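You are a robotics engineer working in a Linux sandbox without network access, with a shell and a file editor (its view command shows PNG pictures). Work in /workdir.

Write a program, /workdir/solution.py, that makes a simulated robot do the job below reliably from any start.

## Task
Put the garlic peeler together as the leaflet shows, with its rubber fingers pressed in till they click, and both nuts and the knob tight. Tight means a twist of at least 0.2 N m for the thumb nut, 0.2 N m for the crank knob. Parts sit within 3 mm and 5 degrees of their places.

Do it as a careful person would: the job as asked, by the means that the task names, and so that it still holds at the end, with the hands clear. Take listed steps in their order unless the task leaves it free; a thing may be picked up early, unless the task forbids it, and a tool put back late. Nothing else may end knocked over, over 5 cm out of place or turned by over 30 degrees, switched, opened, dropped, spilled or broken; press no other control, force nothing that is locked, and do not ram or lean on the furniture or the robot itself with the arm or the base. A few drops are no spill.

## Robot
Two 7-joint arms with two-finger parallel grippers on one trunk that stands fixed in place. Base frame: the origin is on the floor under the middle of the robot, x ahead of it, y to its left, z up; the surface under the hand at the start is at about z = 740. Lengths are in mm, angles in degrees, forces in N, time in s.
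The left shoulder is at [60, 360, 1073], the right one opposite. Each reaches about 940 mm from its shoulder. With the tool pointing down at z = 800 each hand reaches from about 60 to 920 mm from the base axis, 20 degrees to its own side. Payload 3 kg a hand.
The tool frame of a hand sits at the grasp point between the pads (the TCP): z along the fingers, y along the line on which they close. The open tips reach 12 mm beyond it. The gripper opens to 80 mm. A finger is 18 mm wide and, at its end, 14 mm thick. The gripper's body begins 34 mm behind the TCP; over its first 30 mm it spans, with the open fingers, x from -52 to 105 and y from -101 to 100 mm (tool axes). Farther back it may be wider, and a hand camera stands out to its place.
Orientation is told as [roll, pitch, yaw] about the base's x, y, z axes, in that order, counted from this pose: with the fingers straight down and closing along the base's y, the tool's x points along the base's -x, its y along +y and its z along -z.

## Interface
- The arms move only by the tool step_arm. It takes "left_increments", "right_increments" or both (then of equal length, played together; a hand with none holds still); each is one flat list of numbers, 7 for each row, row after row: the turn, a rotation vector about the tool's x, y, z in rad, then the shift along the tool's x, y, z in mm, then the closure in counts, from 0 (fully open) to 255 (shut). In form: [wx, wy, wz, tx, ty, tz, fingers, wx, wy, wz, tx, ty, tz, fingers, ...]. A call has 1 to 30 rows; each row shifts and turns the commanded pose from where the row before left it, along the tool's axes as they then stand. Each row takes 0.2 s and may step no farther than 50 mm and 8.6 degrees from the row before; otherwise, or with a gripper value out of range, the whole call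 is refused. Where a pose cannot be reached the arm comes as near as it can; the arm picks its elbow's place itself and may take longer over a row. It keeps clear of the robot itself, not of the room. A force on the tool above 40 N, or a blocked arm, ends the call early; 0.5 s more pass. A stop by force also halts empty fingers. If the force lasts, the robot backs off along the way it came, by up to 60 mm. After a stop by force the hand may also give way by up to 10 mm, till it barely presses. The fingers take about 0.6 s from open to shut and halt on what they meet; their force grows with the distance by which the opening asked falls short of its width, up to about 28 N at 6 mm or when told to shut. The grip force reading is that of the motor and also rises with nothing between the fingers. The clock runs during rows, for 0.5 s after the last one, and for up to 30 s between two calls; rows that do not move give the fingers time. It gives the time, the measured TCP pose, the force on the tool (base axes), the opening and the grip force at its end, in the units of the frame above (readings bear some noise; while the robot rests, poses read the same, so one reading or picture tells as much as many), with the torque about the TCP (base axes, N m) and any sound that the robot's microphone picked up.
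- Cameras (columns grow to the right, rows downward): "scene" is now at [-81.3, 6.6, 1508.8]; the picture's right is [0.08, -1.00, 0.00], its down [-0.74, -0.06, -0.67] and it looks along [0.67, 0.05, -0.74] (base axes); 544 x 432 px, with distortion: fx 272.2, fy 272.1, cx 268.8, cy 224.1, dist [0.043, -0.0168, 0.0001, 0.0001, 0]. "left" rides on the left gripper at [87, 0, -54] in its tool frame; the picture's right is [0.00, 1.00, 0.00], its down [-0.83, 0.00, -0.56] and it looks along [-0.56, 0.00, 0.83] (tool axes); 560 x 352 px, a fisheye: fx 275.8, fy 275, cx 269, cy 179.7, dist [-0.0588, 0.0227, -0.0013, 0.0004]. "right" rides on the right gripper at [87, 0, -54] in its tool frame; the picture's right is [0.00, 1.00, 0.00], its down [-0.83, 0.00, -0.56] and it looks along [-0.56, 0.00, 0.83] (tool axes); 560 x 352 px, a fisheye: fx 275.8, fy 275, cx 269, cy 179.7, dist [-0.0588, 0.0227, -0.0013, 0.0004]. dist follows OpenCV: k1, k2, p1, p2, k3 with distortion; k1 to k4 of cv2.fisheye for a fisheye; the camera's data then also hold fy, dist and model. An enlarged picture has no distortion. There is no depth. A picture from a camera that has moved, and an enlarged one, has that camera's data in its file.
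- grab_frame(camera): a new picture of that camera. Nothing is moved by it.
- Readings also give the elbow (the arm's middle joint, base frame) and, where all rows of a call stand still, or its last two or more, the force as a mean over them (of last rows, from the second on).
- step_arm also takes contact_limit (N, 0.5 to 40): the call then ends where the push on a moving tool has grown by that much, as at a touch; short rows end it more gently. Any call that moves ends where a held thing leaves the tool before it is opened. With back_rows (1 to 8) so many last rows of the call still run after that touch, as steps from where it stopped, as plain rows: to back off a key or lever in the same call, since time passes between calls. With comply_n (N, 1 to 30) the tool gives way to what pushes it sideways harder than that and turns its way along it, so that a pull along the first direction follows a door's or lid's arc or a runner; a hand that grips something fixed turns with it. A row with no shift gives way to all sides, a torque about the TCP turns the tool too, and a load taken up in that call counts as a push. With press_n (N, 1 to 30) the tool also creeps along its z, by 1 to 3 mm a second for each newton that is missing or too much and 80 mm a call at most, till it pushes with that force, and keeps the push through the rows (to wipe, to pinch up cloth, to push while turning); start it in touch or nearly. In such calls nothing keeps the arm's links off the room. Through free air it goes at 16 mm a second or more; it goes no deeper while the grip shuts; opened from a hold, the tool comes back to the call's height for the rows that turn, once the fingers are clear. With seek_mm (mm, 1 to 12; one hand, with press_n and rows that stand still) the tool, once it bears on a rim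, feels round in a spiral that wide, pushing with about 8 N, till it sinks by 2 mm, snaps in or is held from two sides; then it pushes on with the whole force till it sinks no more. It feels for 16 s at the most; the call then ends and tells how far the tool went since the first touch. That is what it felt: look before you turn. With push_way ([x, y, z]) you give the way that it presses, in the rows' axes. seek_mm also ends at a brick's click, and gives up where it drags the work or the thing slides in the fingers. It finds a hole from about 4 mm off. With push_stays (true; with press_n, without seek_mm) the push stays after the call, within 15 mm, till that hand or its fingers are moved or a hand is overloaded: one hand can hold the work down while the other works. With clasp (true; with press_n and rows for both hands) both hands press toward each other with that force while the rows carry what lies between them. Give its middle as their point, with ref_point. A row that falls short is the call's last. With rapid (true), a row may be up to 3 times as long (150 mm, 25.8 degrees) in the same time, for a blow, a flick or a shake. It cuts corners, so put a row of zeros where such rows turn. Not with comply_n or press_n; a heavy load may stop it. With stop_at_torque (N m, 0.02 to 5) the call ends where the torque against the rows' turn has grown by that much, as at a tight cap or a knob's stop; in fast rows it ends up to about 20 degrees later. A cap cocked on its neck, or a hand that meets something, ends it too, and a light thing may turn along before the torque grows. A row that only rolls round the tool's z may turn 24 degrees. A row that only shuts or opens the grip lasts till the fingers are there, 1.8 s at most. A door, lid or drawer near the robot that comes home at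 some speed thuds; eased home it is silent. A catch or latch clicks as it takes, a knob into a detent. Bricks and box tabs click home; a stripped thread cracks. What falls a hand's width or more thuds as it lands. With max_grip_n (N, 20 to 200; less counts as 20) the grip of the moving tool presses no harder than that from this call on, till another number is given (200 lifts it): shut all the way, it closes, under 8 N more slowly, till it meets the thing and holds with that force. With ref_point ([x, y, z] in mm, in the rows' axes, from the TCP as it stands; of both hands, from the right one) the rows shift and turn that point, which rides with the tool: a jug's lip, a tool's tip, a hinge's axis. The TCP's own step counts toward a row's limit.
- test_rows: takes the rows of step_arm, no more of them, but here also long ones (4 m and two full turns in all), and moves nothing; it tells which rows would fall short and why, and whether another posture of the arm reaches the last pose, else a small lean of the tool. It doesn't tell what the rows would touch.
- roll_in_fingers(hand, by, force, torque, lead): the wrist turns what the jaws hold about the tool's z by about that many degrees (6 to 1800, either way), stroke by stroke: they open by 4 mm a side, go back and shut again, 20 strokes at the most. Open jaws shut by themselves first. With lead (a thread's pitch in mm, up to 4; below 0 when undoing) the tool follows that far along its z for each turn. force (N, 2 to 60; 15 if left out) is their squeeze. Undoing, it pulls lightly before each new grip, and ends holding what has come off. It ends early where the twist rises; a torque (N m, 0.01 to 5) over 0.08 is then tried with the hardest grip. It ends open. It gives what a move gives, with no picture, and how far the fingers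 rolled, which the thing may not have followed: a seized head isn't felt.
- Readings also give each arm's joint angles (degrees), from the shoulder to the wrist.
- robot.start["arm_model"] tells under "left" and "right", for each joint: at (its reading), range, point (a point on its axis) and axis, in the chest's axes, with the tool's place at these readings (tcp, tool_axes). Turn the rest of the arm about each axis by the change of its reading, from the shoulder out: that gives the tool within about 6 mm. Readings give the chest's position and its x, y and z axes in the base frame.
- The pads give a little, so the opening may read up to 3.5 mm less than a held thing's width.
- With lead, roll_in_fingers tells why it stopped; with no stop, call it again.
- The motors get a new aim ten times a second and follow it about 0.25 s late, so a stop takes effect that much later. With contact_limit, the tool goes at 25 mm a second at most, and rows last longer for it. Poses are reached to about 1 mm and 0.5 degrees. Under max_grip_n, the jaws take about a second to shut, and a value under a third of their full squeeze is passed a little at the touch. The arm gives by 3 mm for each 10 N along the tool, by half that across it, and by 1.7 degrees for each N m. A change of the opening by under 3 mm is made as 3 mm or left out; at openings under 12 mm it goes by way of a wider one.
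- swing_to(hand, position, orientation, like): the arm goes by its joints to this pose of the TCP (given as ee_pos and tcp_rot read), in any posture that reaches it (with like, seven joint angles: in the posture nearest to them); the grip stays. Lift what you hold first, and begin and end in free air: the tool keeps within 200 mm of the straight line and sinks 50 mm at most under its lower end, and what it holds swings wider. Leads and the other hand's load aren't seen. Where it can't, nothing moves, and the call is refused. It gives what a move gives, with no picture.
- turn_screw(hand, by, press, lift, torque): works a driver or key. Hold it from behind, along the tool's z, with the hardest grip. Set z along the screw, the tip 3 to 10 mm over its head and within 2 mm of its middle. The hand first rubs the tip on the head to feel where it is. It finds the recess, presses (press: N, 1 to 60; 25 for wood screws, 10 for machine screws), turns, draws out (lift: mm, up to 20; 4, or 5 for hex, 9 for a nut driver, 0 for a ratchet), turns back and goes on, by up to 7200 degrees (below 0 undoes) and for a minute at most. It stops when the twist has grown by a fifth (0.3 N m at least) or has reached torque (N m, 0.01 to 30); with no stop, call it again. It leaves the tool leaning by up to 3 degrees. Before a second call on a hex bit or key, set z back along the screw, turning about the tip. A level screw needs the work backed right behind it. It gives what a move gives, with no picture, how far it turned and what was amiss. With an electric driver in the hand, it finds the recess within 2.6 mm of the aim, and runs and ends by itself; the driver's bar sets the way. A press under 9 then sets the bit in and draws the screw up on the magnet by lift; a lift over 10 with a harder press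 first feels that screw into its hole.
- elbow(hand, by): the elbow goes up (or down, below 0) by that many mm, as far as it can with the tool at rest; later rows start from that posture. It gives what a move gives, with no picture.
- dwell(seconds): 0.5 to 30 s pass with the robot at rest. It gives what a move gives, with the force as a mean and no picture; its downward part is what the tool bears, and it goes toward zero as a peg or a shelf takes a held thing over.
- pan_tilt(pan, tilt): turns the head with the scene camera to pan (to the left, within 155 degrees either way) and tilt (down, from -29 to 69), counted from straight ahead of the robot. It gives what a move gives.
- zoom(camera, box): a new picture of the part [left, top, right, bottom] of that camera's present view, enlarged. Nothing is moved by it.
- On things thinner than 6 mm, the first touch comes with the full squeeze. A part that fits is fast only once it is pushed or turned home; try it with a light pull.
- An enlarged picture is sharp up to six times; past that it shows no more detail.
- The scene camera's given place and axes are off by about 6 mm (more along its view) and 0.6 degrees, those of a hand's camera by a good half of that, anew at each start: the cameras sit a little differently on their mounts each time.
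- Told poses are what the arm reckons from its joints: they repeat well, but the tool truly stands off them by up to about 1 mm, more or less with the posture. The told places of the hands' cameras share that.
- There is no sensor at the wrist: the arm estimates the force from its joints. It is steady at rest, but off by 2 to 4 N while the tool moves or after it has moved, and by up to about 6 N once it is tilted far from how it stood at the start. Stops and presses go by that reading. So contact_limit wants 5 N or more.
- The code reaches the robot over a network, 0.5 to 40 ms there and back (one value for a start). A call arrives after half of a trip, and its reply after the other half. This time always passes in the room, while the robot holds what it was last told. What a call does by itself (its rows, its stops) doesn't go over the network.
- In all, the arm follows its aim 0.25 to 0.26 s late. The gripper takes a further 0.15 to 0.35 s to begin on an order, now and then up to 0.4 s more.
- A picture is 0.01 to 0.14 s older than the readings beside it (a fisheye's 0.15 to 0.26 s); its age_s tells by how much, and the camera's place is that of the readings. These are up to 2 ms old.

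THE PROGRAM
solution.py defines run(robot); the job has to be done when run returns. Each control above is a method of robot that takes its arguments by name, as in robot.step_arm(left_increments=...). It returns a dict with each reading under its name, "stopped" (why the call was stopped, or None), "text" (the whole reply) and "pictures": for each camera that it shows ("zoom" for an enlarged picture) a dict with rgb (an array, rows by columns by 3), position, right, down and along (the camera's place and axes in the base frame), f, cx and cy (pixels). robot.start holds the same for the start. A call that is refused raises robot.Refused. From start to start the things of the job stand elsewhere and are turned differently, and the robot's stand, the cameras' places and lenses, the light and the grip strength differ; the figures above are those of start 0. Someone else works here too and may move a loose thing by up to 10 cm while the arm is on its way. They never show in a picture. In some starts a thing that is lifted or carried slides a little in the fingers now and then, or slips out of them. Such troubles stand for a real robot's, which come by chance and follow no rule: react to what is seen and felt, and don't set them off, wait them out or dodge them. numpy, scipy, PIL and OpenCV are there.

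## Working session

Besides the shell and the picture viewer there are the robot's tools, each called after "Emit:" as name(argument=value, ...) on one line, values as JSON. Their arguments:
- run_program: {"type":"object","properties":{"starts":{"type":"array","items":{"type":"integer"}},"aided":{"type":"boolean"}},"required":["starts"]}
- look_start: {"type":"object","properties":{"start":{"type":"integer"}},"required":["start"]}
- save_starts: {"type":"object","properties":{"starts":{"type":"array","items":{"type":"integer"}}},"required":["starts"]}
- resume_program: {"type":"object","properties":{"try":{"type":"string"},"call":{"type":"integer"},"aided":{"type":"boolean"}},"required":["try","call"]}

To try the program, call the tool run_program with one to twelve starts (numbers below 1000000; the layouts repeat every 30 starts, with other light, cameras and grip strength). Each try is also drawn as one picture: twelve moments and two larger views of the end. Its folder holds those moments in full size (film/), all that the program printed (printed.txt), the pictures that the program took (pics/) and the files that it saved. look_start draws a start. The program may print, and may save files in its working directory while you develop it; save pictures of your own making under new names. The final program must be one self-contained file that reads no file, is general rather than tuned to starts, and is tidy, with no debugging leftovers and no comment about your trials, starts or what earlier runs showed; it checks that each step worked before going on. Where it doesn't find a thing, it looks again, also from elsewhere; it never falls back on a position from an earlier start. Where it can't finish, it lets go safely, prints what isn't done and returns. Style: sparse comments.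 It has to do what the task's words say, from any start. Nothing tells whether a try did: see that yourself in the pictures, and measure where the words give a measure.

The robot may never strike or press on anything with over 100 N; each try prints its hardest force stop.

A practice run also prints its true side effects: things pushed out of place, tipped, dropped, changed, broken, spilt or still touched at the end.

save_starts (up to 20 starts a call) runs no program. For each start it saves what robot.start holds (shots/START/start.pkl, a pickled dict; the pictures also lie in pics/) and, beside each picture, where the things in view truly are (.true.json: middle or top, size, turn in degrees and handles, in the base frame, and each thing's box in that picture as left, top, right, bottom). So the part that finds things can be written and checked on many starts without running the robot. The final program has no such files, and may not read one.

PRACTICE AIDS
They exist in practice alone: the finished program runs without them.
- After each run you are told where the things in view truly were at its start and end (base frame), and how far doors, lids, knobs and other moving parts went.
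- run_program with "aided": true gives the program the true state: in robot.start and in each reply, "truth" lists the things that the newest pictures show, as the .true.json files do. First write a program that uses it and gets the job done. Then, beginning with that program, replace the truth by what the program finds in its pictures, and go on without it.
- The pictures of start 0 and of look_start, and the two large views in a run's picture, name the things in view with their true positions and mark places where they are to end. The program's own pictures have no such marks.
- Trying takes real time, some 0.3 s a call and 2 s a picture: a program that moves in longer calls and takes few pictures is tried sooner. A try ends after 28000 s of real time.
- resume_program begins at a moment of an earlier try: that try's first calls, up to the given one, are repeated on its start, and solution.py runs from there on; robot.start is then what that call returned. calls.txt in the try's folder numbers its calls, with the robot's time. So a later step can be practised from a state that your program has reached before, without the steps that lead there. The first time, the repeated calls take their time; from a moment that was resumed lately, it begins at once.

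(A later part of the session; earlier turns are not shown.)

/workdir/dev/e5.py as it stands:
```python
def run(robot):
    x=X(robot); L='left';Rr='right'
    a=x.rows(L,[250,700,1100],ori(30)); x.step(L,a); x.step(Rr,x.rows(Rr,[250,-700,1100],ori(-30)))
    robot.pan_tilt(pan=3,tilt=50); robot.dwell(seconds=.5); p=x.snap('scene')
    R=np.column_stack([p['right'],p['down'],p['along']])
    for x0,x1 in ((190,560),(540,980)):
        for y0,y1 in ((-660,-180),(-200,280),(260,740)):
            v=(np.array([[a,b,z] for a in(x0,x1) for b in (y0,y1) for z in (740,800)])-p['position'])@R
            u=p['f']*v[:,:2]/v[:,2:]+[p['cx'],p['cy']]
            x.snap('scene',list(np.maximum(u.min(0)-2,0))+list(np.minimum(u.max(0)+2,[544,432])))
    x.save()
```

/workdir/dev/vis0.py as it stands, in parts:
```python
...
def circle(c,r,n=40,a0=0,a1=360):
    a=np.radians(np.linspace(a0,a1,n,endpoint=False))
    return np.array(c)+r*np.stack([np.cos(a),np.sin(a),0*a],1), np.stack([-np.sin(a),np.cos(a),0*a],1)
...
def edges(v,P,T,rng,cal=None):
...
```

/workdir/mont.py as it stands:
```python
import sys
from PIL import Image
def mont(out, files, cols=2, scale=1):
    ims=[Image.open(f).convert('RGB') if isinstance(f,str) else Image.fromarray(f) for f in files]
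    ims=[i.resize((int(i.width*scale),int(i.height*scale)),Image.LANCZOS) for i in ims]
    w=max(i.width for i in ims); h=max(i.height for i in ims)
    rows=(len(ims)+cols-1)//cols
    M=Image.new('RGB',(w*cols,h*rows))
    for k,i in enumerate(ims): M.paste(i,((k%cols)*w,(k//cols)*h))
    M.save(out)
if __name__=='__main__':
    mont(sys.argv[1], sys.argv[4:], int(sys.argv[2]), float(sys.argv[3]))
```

View /workdir/v/a.png

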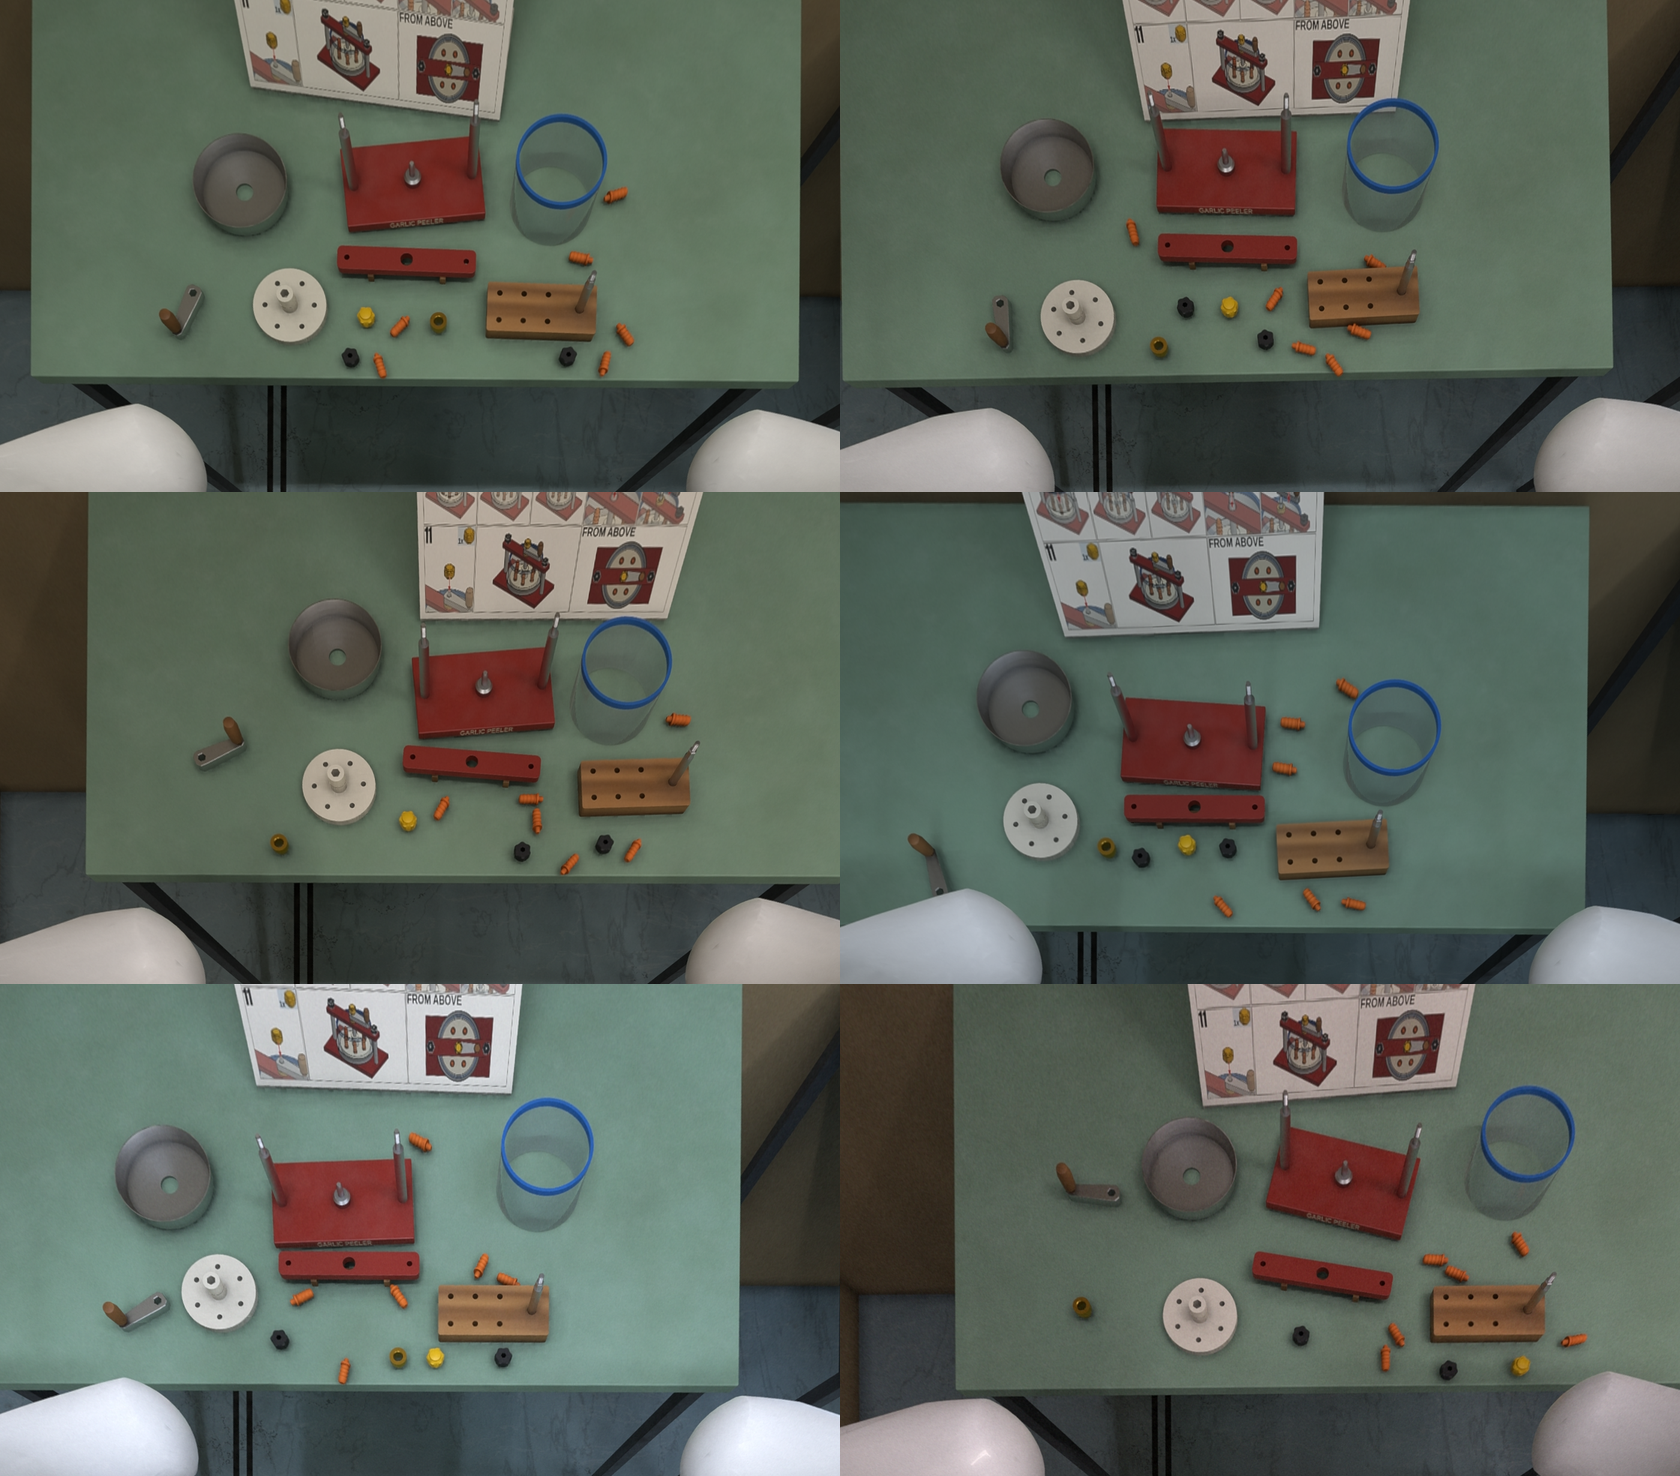

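```bash
cd /workdir; mkdir -p src; cat > src/a_shapes.py <<'E'
"""Puts the garlic peeler together in the order of its leaflet.

Lengths are in mm and angles in degrees; poses are 4 x 4 matrices in the base frame.
"""
import cv2
import numpy as np
from scipy.optimize import least_squares
from scipy.spatial.transform import Rotation

TABLE = 740.0
UP = np.array([0.0, 0.0, 1.0])
inv = np.linalg.inv
norm = np.linalg.norm


class Trouble(Exception):
    """A step did not work out."""


# ---------------------------------------------------------------- geometry

def shift(x=0.0, y=0.0, z=0.0):
    T = np.eye(4)
    T[:3, 3] = x, y, z
    return T


def spin(vector):
    T = np.eye(4)
    T[:3, :3] = Rotation.from_rotvec(vector, degrees=True).as_matrix()
    return T


def turn(axis, angle):
    return spin(np.eye(3)['xyz'.index(axis)] * angle)


def flat(x, y, z, yaw=0.0):
    return shift(x, y, z) @ turn('z', yaw)


def apply(T, points):
    return np.asarray(points, float) @ T[:3, :3].T + T[:3, 3]


def bearing(v):
    return np.degrees(np.arctan2(v[1], v[0]))


def wrap(angle, period=360.0):
    return (angle + period / 2) % period - period / 2


def lean(T):
    return np.degrees(np.arccos(np.clip(T[2, 2], -1, 1)))


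def angle_between(A, B):
    return np.degrees(Rotation.from_matrix(A[:3, :3].T @ B[:3, :3]).magnitude())


def ring(r, z, x=0.0, y=0.0, lobes=0.0):
    a = np.linspace(0, 2 * np.pi, 12 * int(np.clip(2 + r / 5, 2, 8)), endpoint=False)
    r = r - lobes * (1 - np.cos(6 * a)) / 2
    return np.column_stack([x + r * np.cos(a), y + r * np.sin(a), np.full(len(a), z)])


def hexagon(across, z):
    a = np.radians(60 * np.arange(6))
    r = across / np.sqrt(3)
    return np.column_stack([r * np.cos(a), r * np.sin(a), np.full(6, z)])


def oblong(hx, hy, z, cut=0.01):
    corner = [(hx, hy - cut), (hx - cut, hy), (cut - hx, hy), (-hx, hy - cut)]
    return np.array([(s * x, s * y, z) for s in (1, -1) for x, y in corner])


def stack(*outlines):
    return [np.vstack(pair) for pair in zip(outlines, outlines[1:])]


def lathe(profile, x=0.0, lobes=0.0):
    return stack(*[ring(r, z, x, lobes=lobes) for r, z in profile])


def sides(outline):
    return np.stack([outline, np.roll(outline, -1, 0)], 1)


class Shape:
    """What a camera sees of a thing: convex solids for its outline, and sharp edges."""

    def __init__(self, solids=(), edges=(), period=0):
        self.solids = list(solids)
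        self.edges = np.concatenate([sides(e) for e in edges] + [np.zeros((0, 2, 3))])
        self.points = np.vstack(self.solids + [self.edges[:, 0]])
        self.centre = (self.points.min(0) + self.points.max(0)) / 2
        self.radius = norm(self.points - self.centre, axis=1).max()
        self.period = period


# ---------------------------------------------------------------- the parts

POST = 98.0
HANDLE = 66.0
ROTOR_HOLES = [41.0 * np.array([np.cos(a), np.sin(a)]) for a in np.radians(60 * np.arange(6))]
BLOCK_HOLES = [(x, y) for x in (-72, -32, 8) for y in (-22, 22)]
SHAFT_HOLE = 61.0
STUD = [(4, 92), (4, 114.5), (3, 116)]
CRANK_PLATE = np.array([(-13, -7), (-7, -13), (5, -13), (72, -9), (76, -5), (76, 5), (72, 9),
                        (5, 13), (-7, 13), (-13, 7)], float)


def crank_plate(z):
    return np.column_stack([CRANK_PLATE, np.full(len(CRANK_PLATE), z)])


SHAPES = {
    'base': Shape(sum((lathe([(8, 60), (8, 92)] + STUD, x) for x in (-POST, POST)), []),
                  [oblong(115, 65, 14)] + [ring(r, z, x) for x in (-POST, POST)
                                           for r, z in ((8, 92), (3, 116))], 180),
    'boss': Shape([], [ring(14, 22), ring(11, 25), ring(3.25, 42)]),
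    'stud': Shape(lathe(STUD), [ring(3, 116)]),
    'pan': Shape([], [ring(77, 22), ring(75.8, 22), ring(14.3, 2.5)]),
    'rotor': Shape([], [ring(61, 10), ring(13.9, 34.6), hexagon(12.6, 34.6)]
                   + [ring(4.22, 10, *h) for h in ROTOR_HOLES], 60),
    'finger': Shape(lathe([(2.6, 0), (4, 2.5), (4, 8), (7.7, 8), (7.7, 11), (6.3, 11), (6.3, 13),
                           (7, 14.5), (6.3, 16), (6.3, 19), (7, 20.5), (6.3, 22), (6.3, 25),
                           (7, 26.5), (6.3, 28), (6.3, 31), (7, 32.5), (6.3, 34), (6, 38),
                           (4, 40)])),
    'shaft': Shape(lathe([(7, 17), (7, 66)]) + stack(hexagon(11, 66), hexagon(11, 74), hexagon(9.4, 75.5))
                   + lathe([(4, 75.5), (4, 86), (3, 87.5)]),
                   [hexagon(11, 74), hexagon(9.4, 75.5), ring(3, 87.5)], 60),
    'drum': Shape([], [ring(68.3, 73), ring(64.8, 73)]),
    'bar': Shape([], [oblong(113.3, 18.7, 10, 3), ring(10.35, 10)]
                 + [ring(4.22, 10, x) for x in (-POST, POST)], 180),
    'nut': Shape(lathe([(14, 4), (14, 15), (13.2, 16)], lobes=2.4), [], 60),
    'bush': Shape(lathe([(10, 1), (10, 9), (14, 9), (14, 18)]), [ring(14, 18), ring(8.25, 18)]),
    'crank': Shape(lathe([(8, 14), (9, 16), (10, 40), (8, 48)], HANDLE),
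                   [crank_plate(10), hexagon(11.6, 10), ring(8, 48, HANDLE)], 360),
    'knob': Shape(lathe([(16, 4), (16, 17), (15, 18)], lobes=2.6) + lathe([(11, 18), (9.5, 21)]),
                  [ring(9.5, 21)], 60),
    'block': Shape([], [oblong(90, 42, 22, 2)] + [ring(4.4, 22, *h) for h in BLOCK_HOLES], 360),
}
E
cat > src/b_vision.py <<'E'


# ---------------------------------------------------------------- seeing

def hull_depth(hull, uv):
    """How far pixels lie inside a convex outline."""
    d = np.roll(hull, -1, 0) - hull
    d = d / np.maximum(norm(d, axis=1), 1e-9)[:, None]
    gap = uv[:, None] - hull
    return (d[:, 0] * gap[..., 1] - d[:, 1] * gap[..., 0]).min(1)


class Camera:
    """A camera's name, the error of its mount and the table's colour as it sees it."""

    def __init__(self, name):
        self.name = name
        self.mount = np.eye(4)
        self.table = None


class View:
    """One undistorted picture. Solids in `blind` hide whatever they cover."""

    def __init__(self, picture, camera, blind=()):
        self.rgb = np.asarray(picture['rgb'])
        self.camera = camera
        self.told = shift(*picture['position'])
        self.told[:3, :3] = np.column_stack([picture[k] for k in ('right', 'down', 'along')])
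        self.f = picture['f']
        self.centre = np.array([picture['cx'], picture['cy']])
        self.image = cv2.GaussianBlur(self.rgb.astype(np.float32), (0, 0), 1.0)
        self.blind = list(blind)

    @property
    def pose(self):
        return self.told @ self.camera.mount

    def project(self, points, pose=None):
        v = apply(inv(self.pose if pose is None else pose), points)
        return self.f * v[..., :2] / np.maximum(v[..., 2:], 1.0) + self.centre

    def scale(self, point):
        return self.f / max(apply(inv(self.pose), point)[2], 20.0)

    def inside(self, uv, margin=2):
        h, w = self.rgb.shape[:2]
        return ((uv >= margin) & (uv <= (w - 1 - margin, h - 1 - margin))).all(-1)

    def hull(self, points):
        uv = self.project(points)
        k = cv2.convexHull(uv.astype(np.float32), returnPoints=False)[:, 0]
        return points[k], uv[k]

    def outline(self, shape, T, count):
        """Points along the edges that should show, with their pixels and normals."""
        hulls = [self.hull(apply(T, s)) for s in shape.solids]
        lines = np.concatenate([apply(T, shape.edges)] + [sides(h) for h, _ in hulls])
        ends = self.project(lines)
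        way = ends[:, 1] - ends[:, 0]
        length = norm(way, axis=1) + 1e-9
        total = np.cumsum(length)
        at = np.linspace(0, total[-1], 6 * count, endpoint=False)
        k = np.searchsorted(total, at, side='right')
        part = ((at - total[k] + length[k]) / length[k])[:, None]
        points = lines[k, 0] + part * (lines[k, 1] - lines[k, 0])
        uv = self.project(points)
        keep = self.inside(uv, 4)
        for _, hull in hulls:
            keep &= (k < len(shape.edges)) | (hull_depth(hull, uv) < 0.05)
        for solid in self.blind:
            keep &= hull_depth(self.hull(solid)[1], uv) < -0.8 * self.scale(solid.mean(0))
        keep = np.flatnonzero(keep)
        keep = keep[::max(1, len(keep) // count)]
        normal = way[k, ::-1] * (1, -1) / length[k, None]
        return points[keep], uv[keep], normal[keep]

    def edge_offsets(self, uv, normal, reach):
        """Distance to the best edge along each normal, and whether there is one."""
        s = np.arange(-reach - 1.5, reach + 1.6, 0.5)
        profile = 0.0
        for side in (-2, 0, 2):
            q = (uv + side * normal[:, ::-1] * (1, -1))[:, None] + s[:, None] * normal[:, None]
            profile = profile + cv2.remap(self.image, q.astype(np.float32), None, cv2.INTER_CUBIC,
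                                          borderMode=cv2.BORDER_REPLICATE) / 3
        g = norm(profile[:, 4:] - profile[:, :-4], axis=2)
        s = s[3:-3]
        peak = (g[:, 1:-1] >= g[:, :-2]) & (g[:, 1:-1] >= g[:, 2:])
        k = np.argmax(peak * np.sqrt(g[:, 1:-1]) * np.exp(-0.5 * (s / reach) ** 2), 1)
        i = np.arange(len(k))
        a, b, c = g[i, k], g[i, k + 1], g[i, k + 2]
        fine = np.clip(0.25 * (a - c) / np.minimum(a - 2 * b + c, -1e-6), -0.5, 0.5)
        return s[k] + fine, peak[i, k] & (b > 2.0 + 0.02 * profile.mean((1, 2)))

    def edge_field(self, blur):
        """Edge direction as a doubled angle, weighted by how clear the edge is."""
        image = np.log(cv2.GaussianBlur(self.image, (0, 0), max(0.5, blur / 2)) + 20)
        gx, gy = cv2.Sobel(image, -1, 1, 0), cv2.Sobel(image, -1, 0, 1)
        xx, yy, xy = (cv2.GaussianBlur((u * v).sum(2), (0, 0), max(0.5, blur * 0.7))
                      for u, v in ((gx, gx), (gy, gy), (gx, gy)))
        power = xx + yy + 8 * np.median(xx + yy)
        return np.pad(np.dstack([(xx - yy) / power, 2 * xy / power]), ((1, 1), (1, 1), (0, 0)))

    def colours(self, shape, T):
        """The pixels within a thing's outline."""
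        mask = np.zeros(self.rgb.shape[:2], np.uint8)
        for solid in shape.solids:
            cv2.fillConvexPoly(mask, self.hull(apply(T, solid))[1].round().astype(np.int32), 1)
        for solid in self.blind:
            cv2.fillConvexPoly(mask, self.hull(solid)[1].round().astype(np.int32), 0)
        return self.image[mask > 0]


def nudge(frame, x):
    return frame @ shift(*x[:3]) @ spin(x[3:]) @ inv(frame)


def search(view, shape, T, frame, span, sweep):
    """Best match within +-span along the frame's x and y and +-sweep about its z."""
    scale = view.scale(apply(T, shape.centre))
    step = max(0.6, shape.radius / 55, span / 22, 1.2 / scale)
    field = view.edge_field(step * scale * 0.6)
    grid = step * np.arange(-np.ceil(span / step), np.ceil(span / step) + 1)
    grid = np.stack(np.meshgrid(grid, grid), -1).reshape(-1, 2)
    arm = norm(apply(inv(frame) @ T, shape.points)[:, :2], axis=1).max()
    best = (-np.inf, T)
    for a in np.linspace(-sweep, sweep, 2 * int(np.radians(sweep) * arm / (1.6 * step)) + 1):
        a = a if sweep * arm > 92 * step else 0.0
        U = nudge(frame, [0, 0, 0, 0, 0, a]) @ T
        points, uv, n = view.outline(shape, U, 110)
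        if len(uv) < 20:
            continue
        J = np.stack([view.project(points + frame[:3, i]) - uv for i in (0, 1)])
        q = (uv + np.tensordot(grid, J, 1) + 1.5).astype(int)
        e = field[q[..., 1].clip(0, len(field) - 1), q[..., 0].clip(0, field.shape[1] - 1)]
        score = (e[..., 0] * (n[:, 0] ** 2 - n[:, 1] ** 2) + 2 * e[..., 1] * n[:, 0] * n[:, 1]).mean(1)
        k = np.argmax(score)
        if score[k] > best[0]:
            best = (score[k], nudge(frame, [*grid[k], 0, 0, 0, 0]) @ U)
    return best[1], step


def refine(views, shape, T, frame, slack, reach):
    """Fits the pose to the edges; slack is the freedom along and about the frame's axes."""
    x = np.zeros(6)
    prior = np.diag(1 / np.square(slack))
    share = 0.0
    for fraction in (1, 1, 0.6, 0.35, 0.2, 0, 0):
        rows, gaps, shown = [], [], 0
        U = nudge(frame, x) @ T
        for view in views:
            points, uv, n = view.outline(shape, U, 260)
            if len(uv) < 20:
                continue
            scale = view.scale(points.mean(0))
            within = max(2.0, 0.25 * scale, fraction * reach * scale)
            gap, ok = view.edge_offsets(uv, n, within)
            J = [((view.project(apply(nudge(frame, d), points)) - uv) * n).sum(1) / 0.01
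                 for d in 0.01 * np.eye(6)]
            rows.append(np.transpose(J)[ok] / (0.3 * within))
            gaps.append(gap[ok] / (0.3 * within))
            shown += len(uv)
        if not shown:
            return T, 0.0
        J, gap, dx = np.vstack(rows), np.concatenate(gaps), np.zeros(6)
        for _ in range(6):
            weighted = J.T / (1 + np.square(gap - J @ dx)) * 0.1
            dx = np.linalg.solve(weighted @ J + prior, weighted @ gap - prior @ x)
        x += dx
        share = np.sum(np.abs(gap - J @ dx) < 1.6) / shown
    return nudge(frame, x) @ T, share


def locate(view, shape, T, span, sweep, slack, frame=None):
    """Pose near T and the share of the thing's edges that were found there."""
    frame = shift(*apply(T, shape.centre)) if frame is None else frame
    U, step = search(view, shape, T, frame, span, sweep)
    return refine([view], shape, U, frame, slack, 2 * step)


def calibrate(camera, sightings, known=None):
    """Finds the mount's error from poses seen: of one resting thing, or of things with known poses."""
    seen = [(view, shape.points[::4], view.project(apply(T, shape.points[::4])),
             view.scale(T[:3, 3])) for view, shape, T in sightings]
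    first = sightings[0][2]

    def misfit(x):
        mount = shift(*x[:3]) @ spin(x[3:6])
        poses = known or [flat(first[0, 3] + x[6], first[1, 3] + x[7], TABLE + x[8],
                               bearing(first[:, 0]) + x[9])] * len(seen)
        gaps = [((view.project(apply(T, points), view.told @ mount) - uv) / scale).ravel()
                * 8 / np.sqrt(len(uv)) for (view, points, uv, scale), T in zip(seen, poses)]
        return np.concatenate(gaps + [x / (4, 4, 6, 0.5, 0.5, 0.5, 30, 30, 0.4, 10)])

    found = least_squares(misfit, np.zeros(10))
    camera.mount = shift(*found.x[:3]) @ spin(found.x[3:6])
    return np.sqrt(np.sum(np.square(found.fun[:-10])) / len(seen)) / 8


def tones(rgb):
    """Logarithmic brightness, redness and blueness."""
    c = np.log(np.asarray(rgb, np.float32) + 4)
    return np.stack([c[..., 1], c[..., 0] - c[..., 1], c[..., 2] - c[..., 1]], -1)


def colour_masks(rgb, table):
    light, red, blue = np.moveaxis(tones(rgb) - table, -1, 0)
    value = np.maximum(red, 0) + light
    plain = (red > 0.13) & (red < 0.5) & (blue > -0.08) & (blue < 0.35)
    return {
        'table': (np.abs(red) < 0.12) & (np.abs(blue) < 0.12) & (light > -0.8),
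        'white': plain & (light > 0.12),
        'grey': plain & (light <= 0.12) & (light > -0.95),
        'black': (value < -0.6) & (red > 0.08) & (red < 0.55) & (np.abs(blue) < 0.35),
        'red': (red > 0.9) & (blue > -0.2),
        'orange': (red > 0.88) & (blue <= -0.3),
        'wood': (red > 0.42) & (red <= 0.88) & (blue < -0.12) & (blue > -0.7),
        'yellow': (red > 0.2) & (red <= 0.88) & (blue <= -0.7),
        'blue': (red < -0.2) & (blue > 0.4),
    }
E
cat > dev/tv.py <<'E'
import sys,pickle,time; sys.path[:0]=['/workdir']
from mont import mont
for f in ('a_shapes','b_vision'): exec(open(f'/workdir/src/{f}.py').read())
np.set_printoptions(suppress=True,linewidth=150,precision=2)
def draw(v,shape,T,gain=1.4):
    im=np.clip(v.rgb*gain,0,255).astype(np.uint8).copy()
    for u in v.outline(shape,T,200)[1]: cv2.circle(im,(int(u[0]*8),int(u[1]*8)),8,(0,255,255),-1,cv2.LINE_AA,3)
    return im
def desc(T): return '%s yaw %.1f lean %.1f'%(T[:3,3].round(2),bearing(T[:,0]),lean(T))
E
cat > /tmp/a.py <<'E'
exec(open('/workdir/dev/tv.py').read())
P=pickle.load(open('runs/005_start0/pics.pkl','rb')); C={k:Camera(k) for k in('left','right')}
V=[View(p,C[p['cam']]) for p in P]; TV=lambda t:[v for v,p in zip(V,P) if p['tag']==t]
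for cam,k,T0,sw in (('left','rotor',flat(476,271,740,0),30),('right','block',flat(494,-190,740,-88),8)):
    S=[]
    for v in TV(k):
        t=time.time(); T,q=locate(v,SHAPES[k],T0,15,sw,[9,9,9,1,1,9]); print(k,desc(T),'%.2f %.2fs'%(q,time.time()-t)); S.append((v,SHAPES[k],T))
    print(calibrate(C[cam],S),C[cam].mount[:3,3],Rotation.from_matrix(C[cam].mount[:3,:3]).as_rotvec(degrees=True))
pickle.dump({k:c.mount for k,c in C.items()},open('dev/mount0.pkl','wb'))
ims=[]
for k,tag,T0,sw,show in (('block','block',flat(494,-190,740,-88),8,1),('base','base',flat(714,95,740,-85),8,0),('boss','pin',flat(714,95,740,-85),0,0),('crank','crank',flat(478,475,740,-110),10,1),('crank','crank',flat(478,475,740,-110),10,2),('nut','nut',flat(415,-37,740,0),30,1),('nut','nut',flat(415,-37,740,0),30,2),('knob','knob',flat(498,55,740,0),30,1),('knob','knob',flat(498,55,740,0),30,2),
    ('finger','finger',flat(433,55,747.5,100)@turn('y',92),20,1),('shaft','shafttop',flat(492,-245,746,0),30,0),('drum','drum',flat(670,-196,740),0,0)):
    for i,v in enumerate(TV(tag)):
        T,q=locate(v,SHAPES[k],T0,12,sw,[9,9,.5,.1,.1,9]); print(k,desc(T),'%.2f'%q)
        if i==show: ims.append(draw(v,SHAPES[k],T,2.2 if k=='nut' else 1.3))
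mont('v/a.png',ims,4,.8)
E
python3 /tmp/a.py
```

```text
rotor [473.67 273.97 737.36] yaw 16.4 lean 0.3 0.98 0.10s
rotor [471.5 273.1 737.3] yaw 16.4 lean 0.3 0.96 0.09s
rotor [473.91 276.63 737.31] yaw 16.4 lean 0.4 0.93 0.09s
rotor [472.48 274.22 736.64] yaw 16.6 lean 0.2 0.97 0.09s
rotor [474.58 273.15 737.85] yaw 16.3 lean 0.4 0.90 0.09s
0.1923804939819692 [-1.28 -0.18 -2.82] [-0.    0.69 -0.24]
block [ 481.94 -187.95  743.11] yaw -90.0 lean 0.2 0.57 0.04s
block [ 491.71 -186.47  736.73] yaw -89.9 lean 0.2 0.55 0.04s
block [ 495.88 -186.83  731.15] yaw -90.4 lean 2.2 0.73 0.04s
1.9830873092263503 [14.49 12.02 -2.19] [ 1.93 -2.69  1.87]
block [ 487.39 -182.13  740.27] yaw -92.5 lean 0.0 0.35
block [ 485.56 -184.1   739.65] yaw -91.5 lean 0.0 0.42
block [ 485.79 -184.14  739.63] yaw -94.1 lean 0.0 0.43
base [712.18  97.44 740.09] yaw -82.6 lean 0.0 0.84
base [711.31  97.68 740.09] yaw -82.6 lean 0.0 0.78
base [712.31  97.5  739.92] yaw -82.6 lean 0.0 0.82
base [712.19  98.14 740.16] yaw -82.4 lean 0.1 0.86
boss [712.12  97.51 740.64] yaw -84.3 lean 0.1 0.85
boss [711.42  97.82 740.49] yaw -84.0 lean 0.0 0.86
boss [712.57  97.65 740.52] yaw -84.8 lean 0.1 0.85
boss [712.12  98.15 740.39] yaw -85.1 lean 0.0 0.78
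crank [480.42 476.07 739.89] yaw -111.7 lean 0.0 0.46
crank [479.43 475.47 740.5 ] yaw -112.0 lean 0.0 0.32
crank [481.04 476.46 740.48] yaw -111.1 lean 0.1 0.57
crank [480.42 476.07 739.89] yaw -111.7 lean 0.0 0.46
crank [479.43 475.47 740.5 ] yaw -112.0 lean 0.0 0.32
crank [481.04 476.46 740.48] yaw -111.1 lean 0.1 0.57
nut [417.5  -34.48 739.71] yaw -10.3 lean 0.0 0.40
nut [411.04 -33.8  740.12] yaw -8.8 lean 0.0 0.36
nut [414.34 -37.5  739.83] yaw -10.3 lean 0.0 0.40
nut [417.5  -34.48 739.71] yaw -10.3 lean 0.0 0.40
nut [411.04 -33.8  740.12] yaw -8.8 lean 0.0 0.36
nut [414.34 -37.5  739.83] yaw -10.3 lean 0.0 0.40
knob [487.05  49.77 740.04] yaw 18.1 lean 0.0 0.15
knob [485.39  49.32 739.94] yaw 28.2 lean 0.0 0.22
knob [484.81  54.96 740.06] yaw 5.7 lean 0.0 0.21
knob [487.05  49.77 740.04] yaw 18.1 lean 0.0 0.15
knob [485.39  49.32 739.94] yaw 28.2 lean 0.0 0.22
knob [484.81  54.96 740.06] yaw 5.7 lean 0.0 0.21
finger [433.01  55.68 748.09] yaw -80.4 lean 92.0 0.71
finger [433.29  55.06 747.72] yaw -80.4 lean 92.0 0.67
finger [432.67  55.8  748.68] yaw -80.3 lean 92.0 0.67
shaft [ 494.59 -241.72  745.92] yaw 30.2 lean 0.1 0.42
shaft [ 487.25 -241.45  745.98] yaw -31.5 lean 0.0 0.29
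shaft [ 491.76 -246.67  745.56] yaw -31.2 lean 0.1 0.69
drum [ 671.24 -194.27  739.7 ] yaw -1.7 lean 0.1 0.32
drum [ 664.79 -194.07  740.22] yaw 0.3 lean 0.0 0.43
drum [ 669.65 -199.64  739.63] yaw -1.2 lean 0.0 0.30
```

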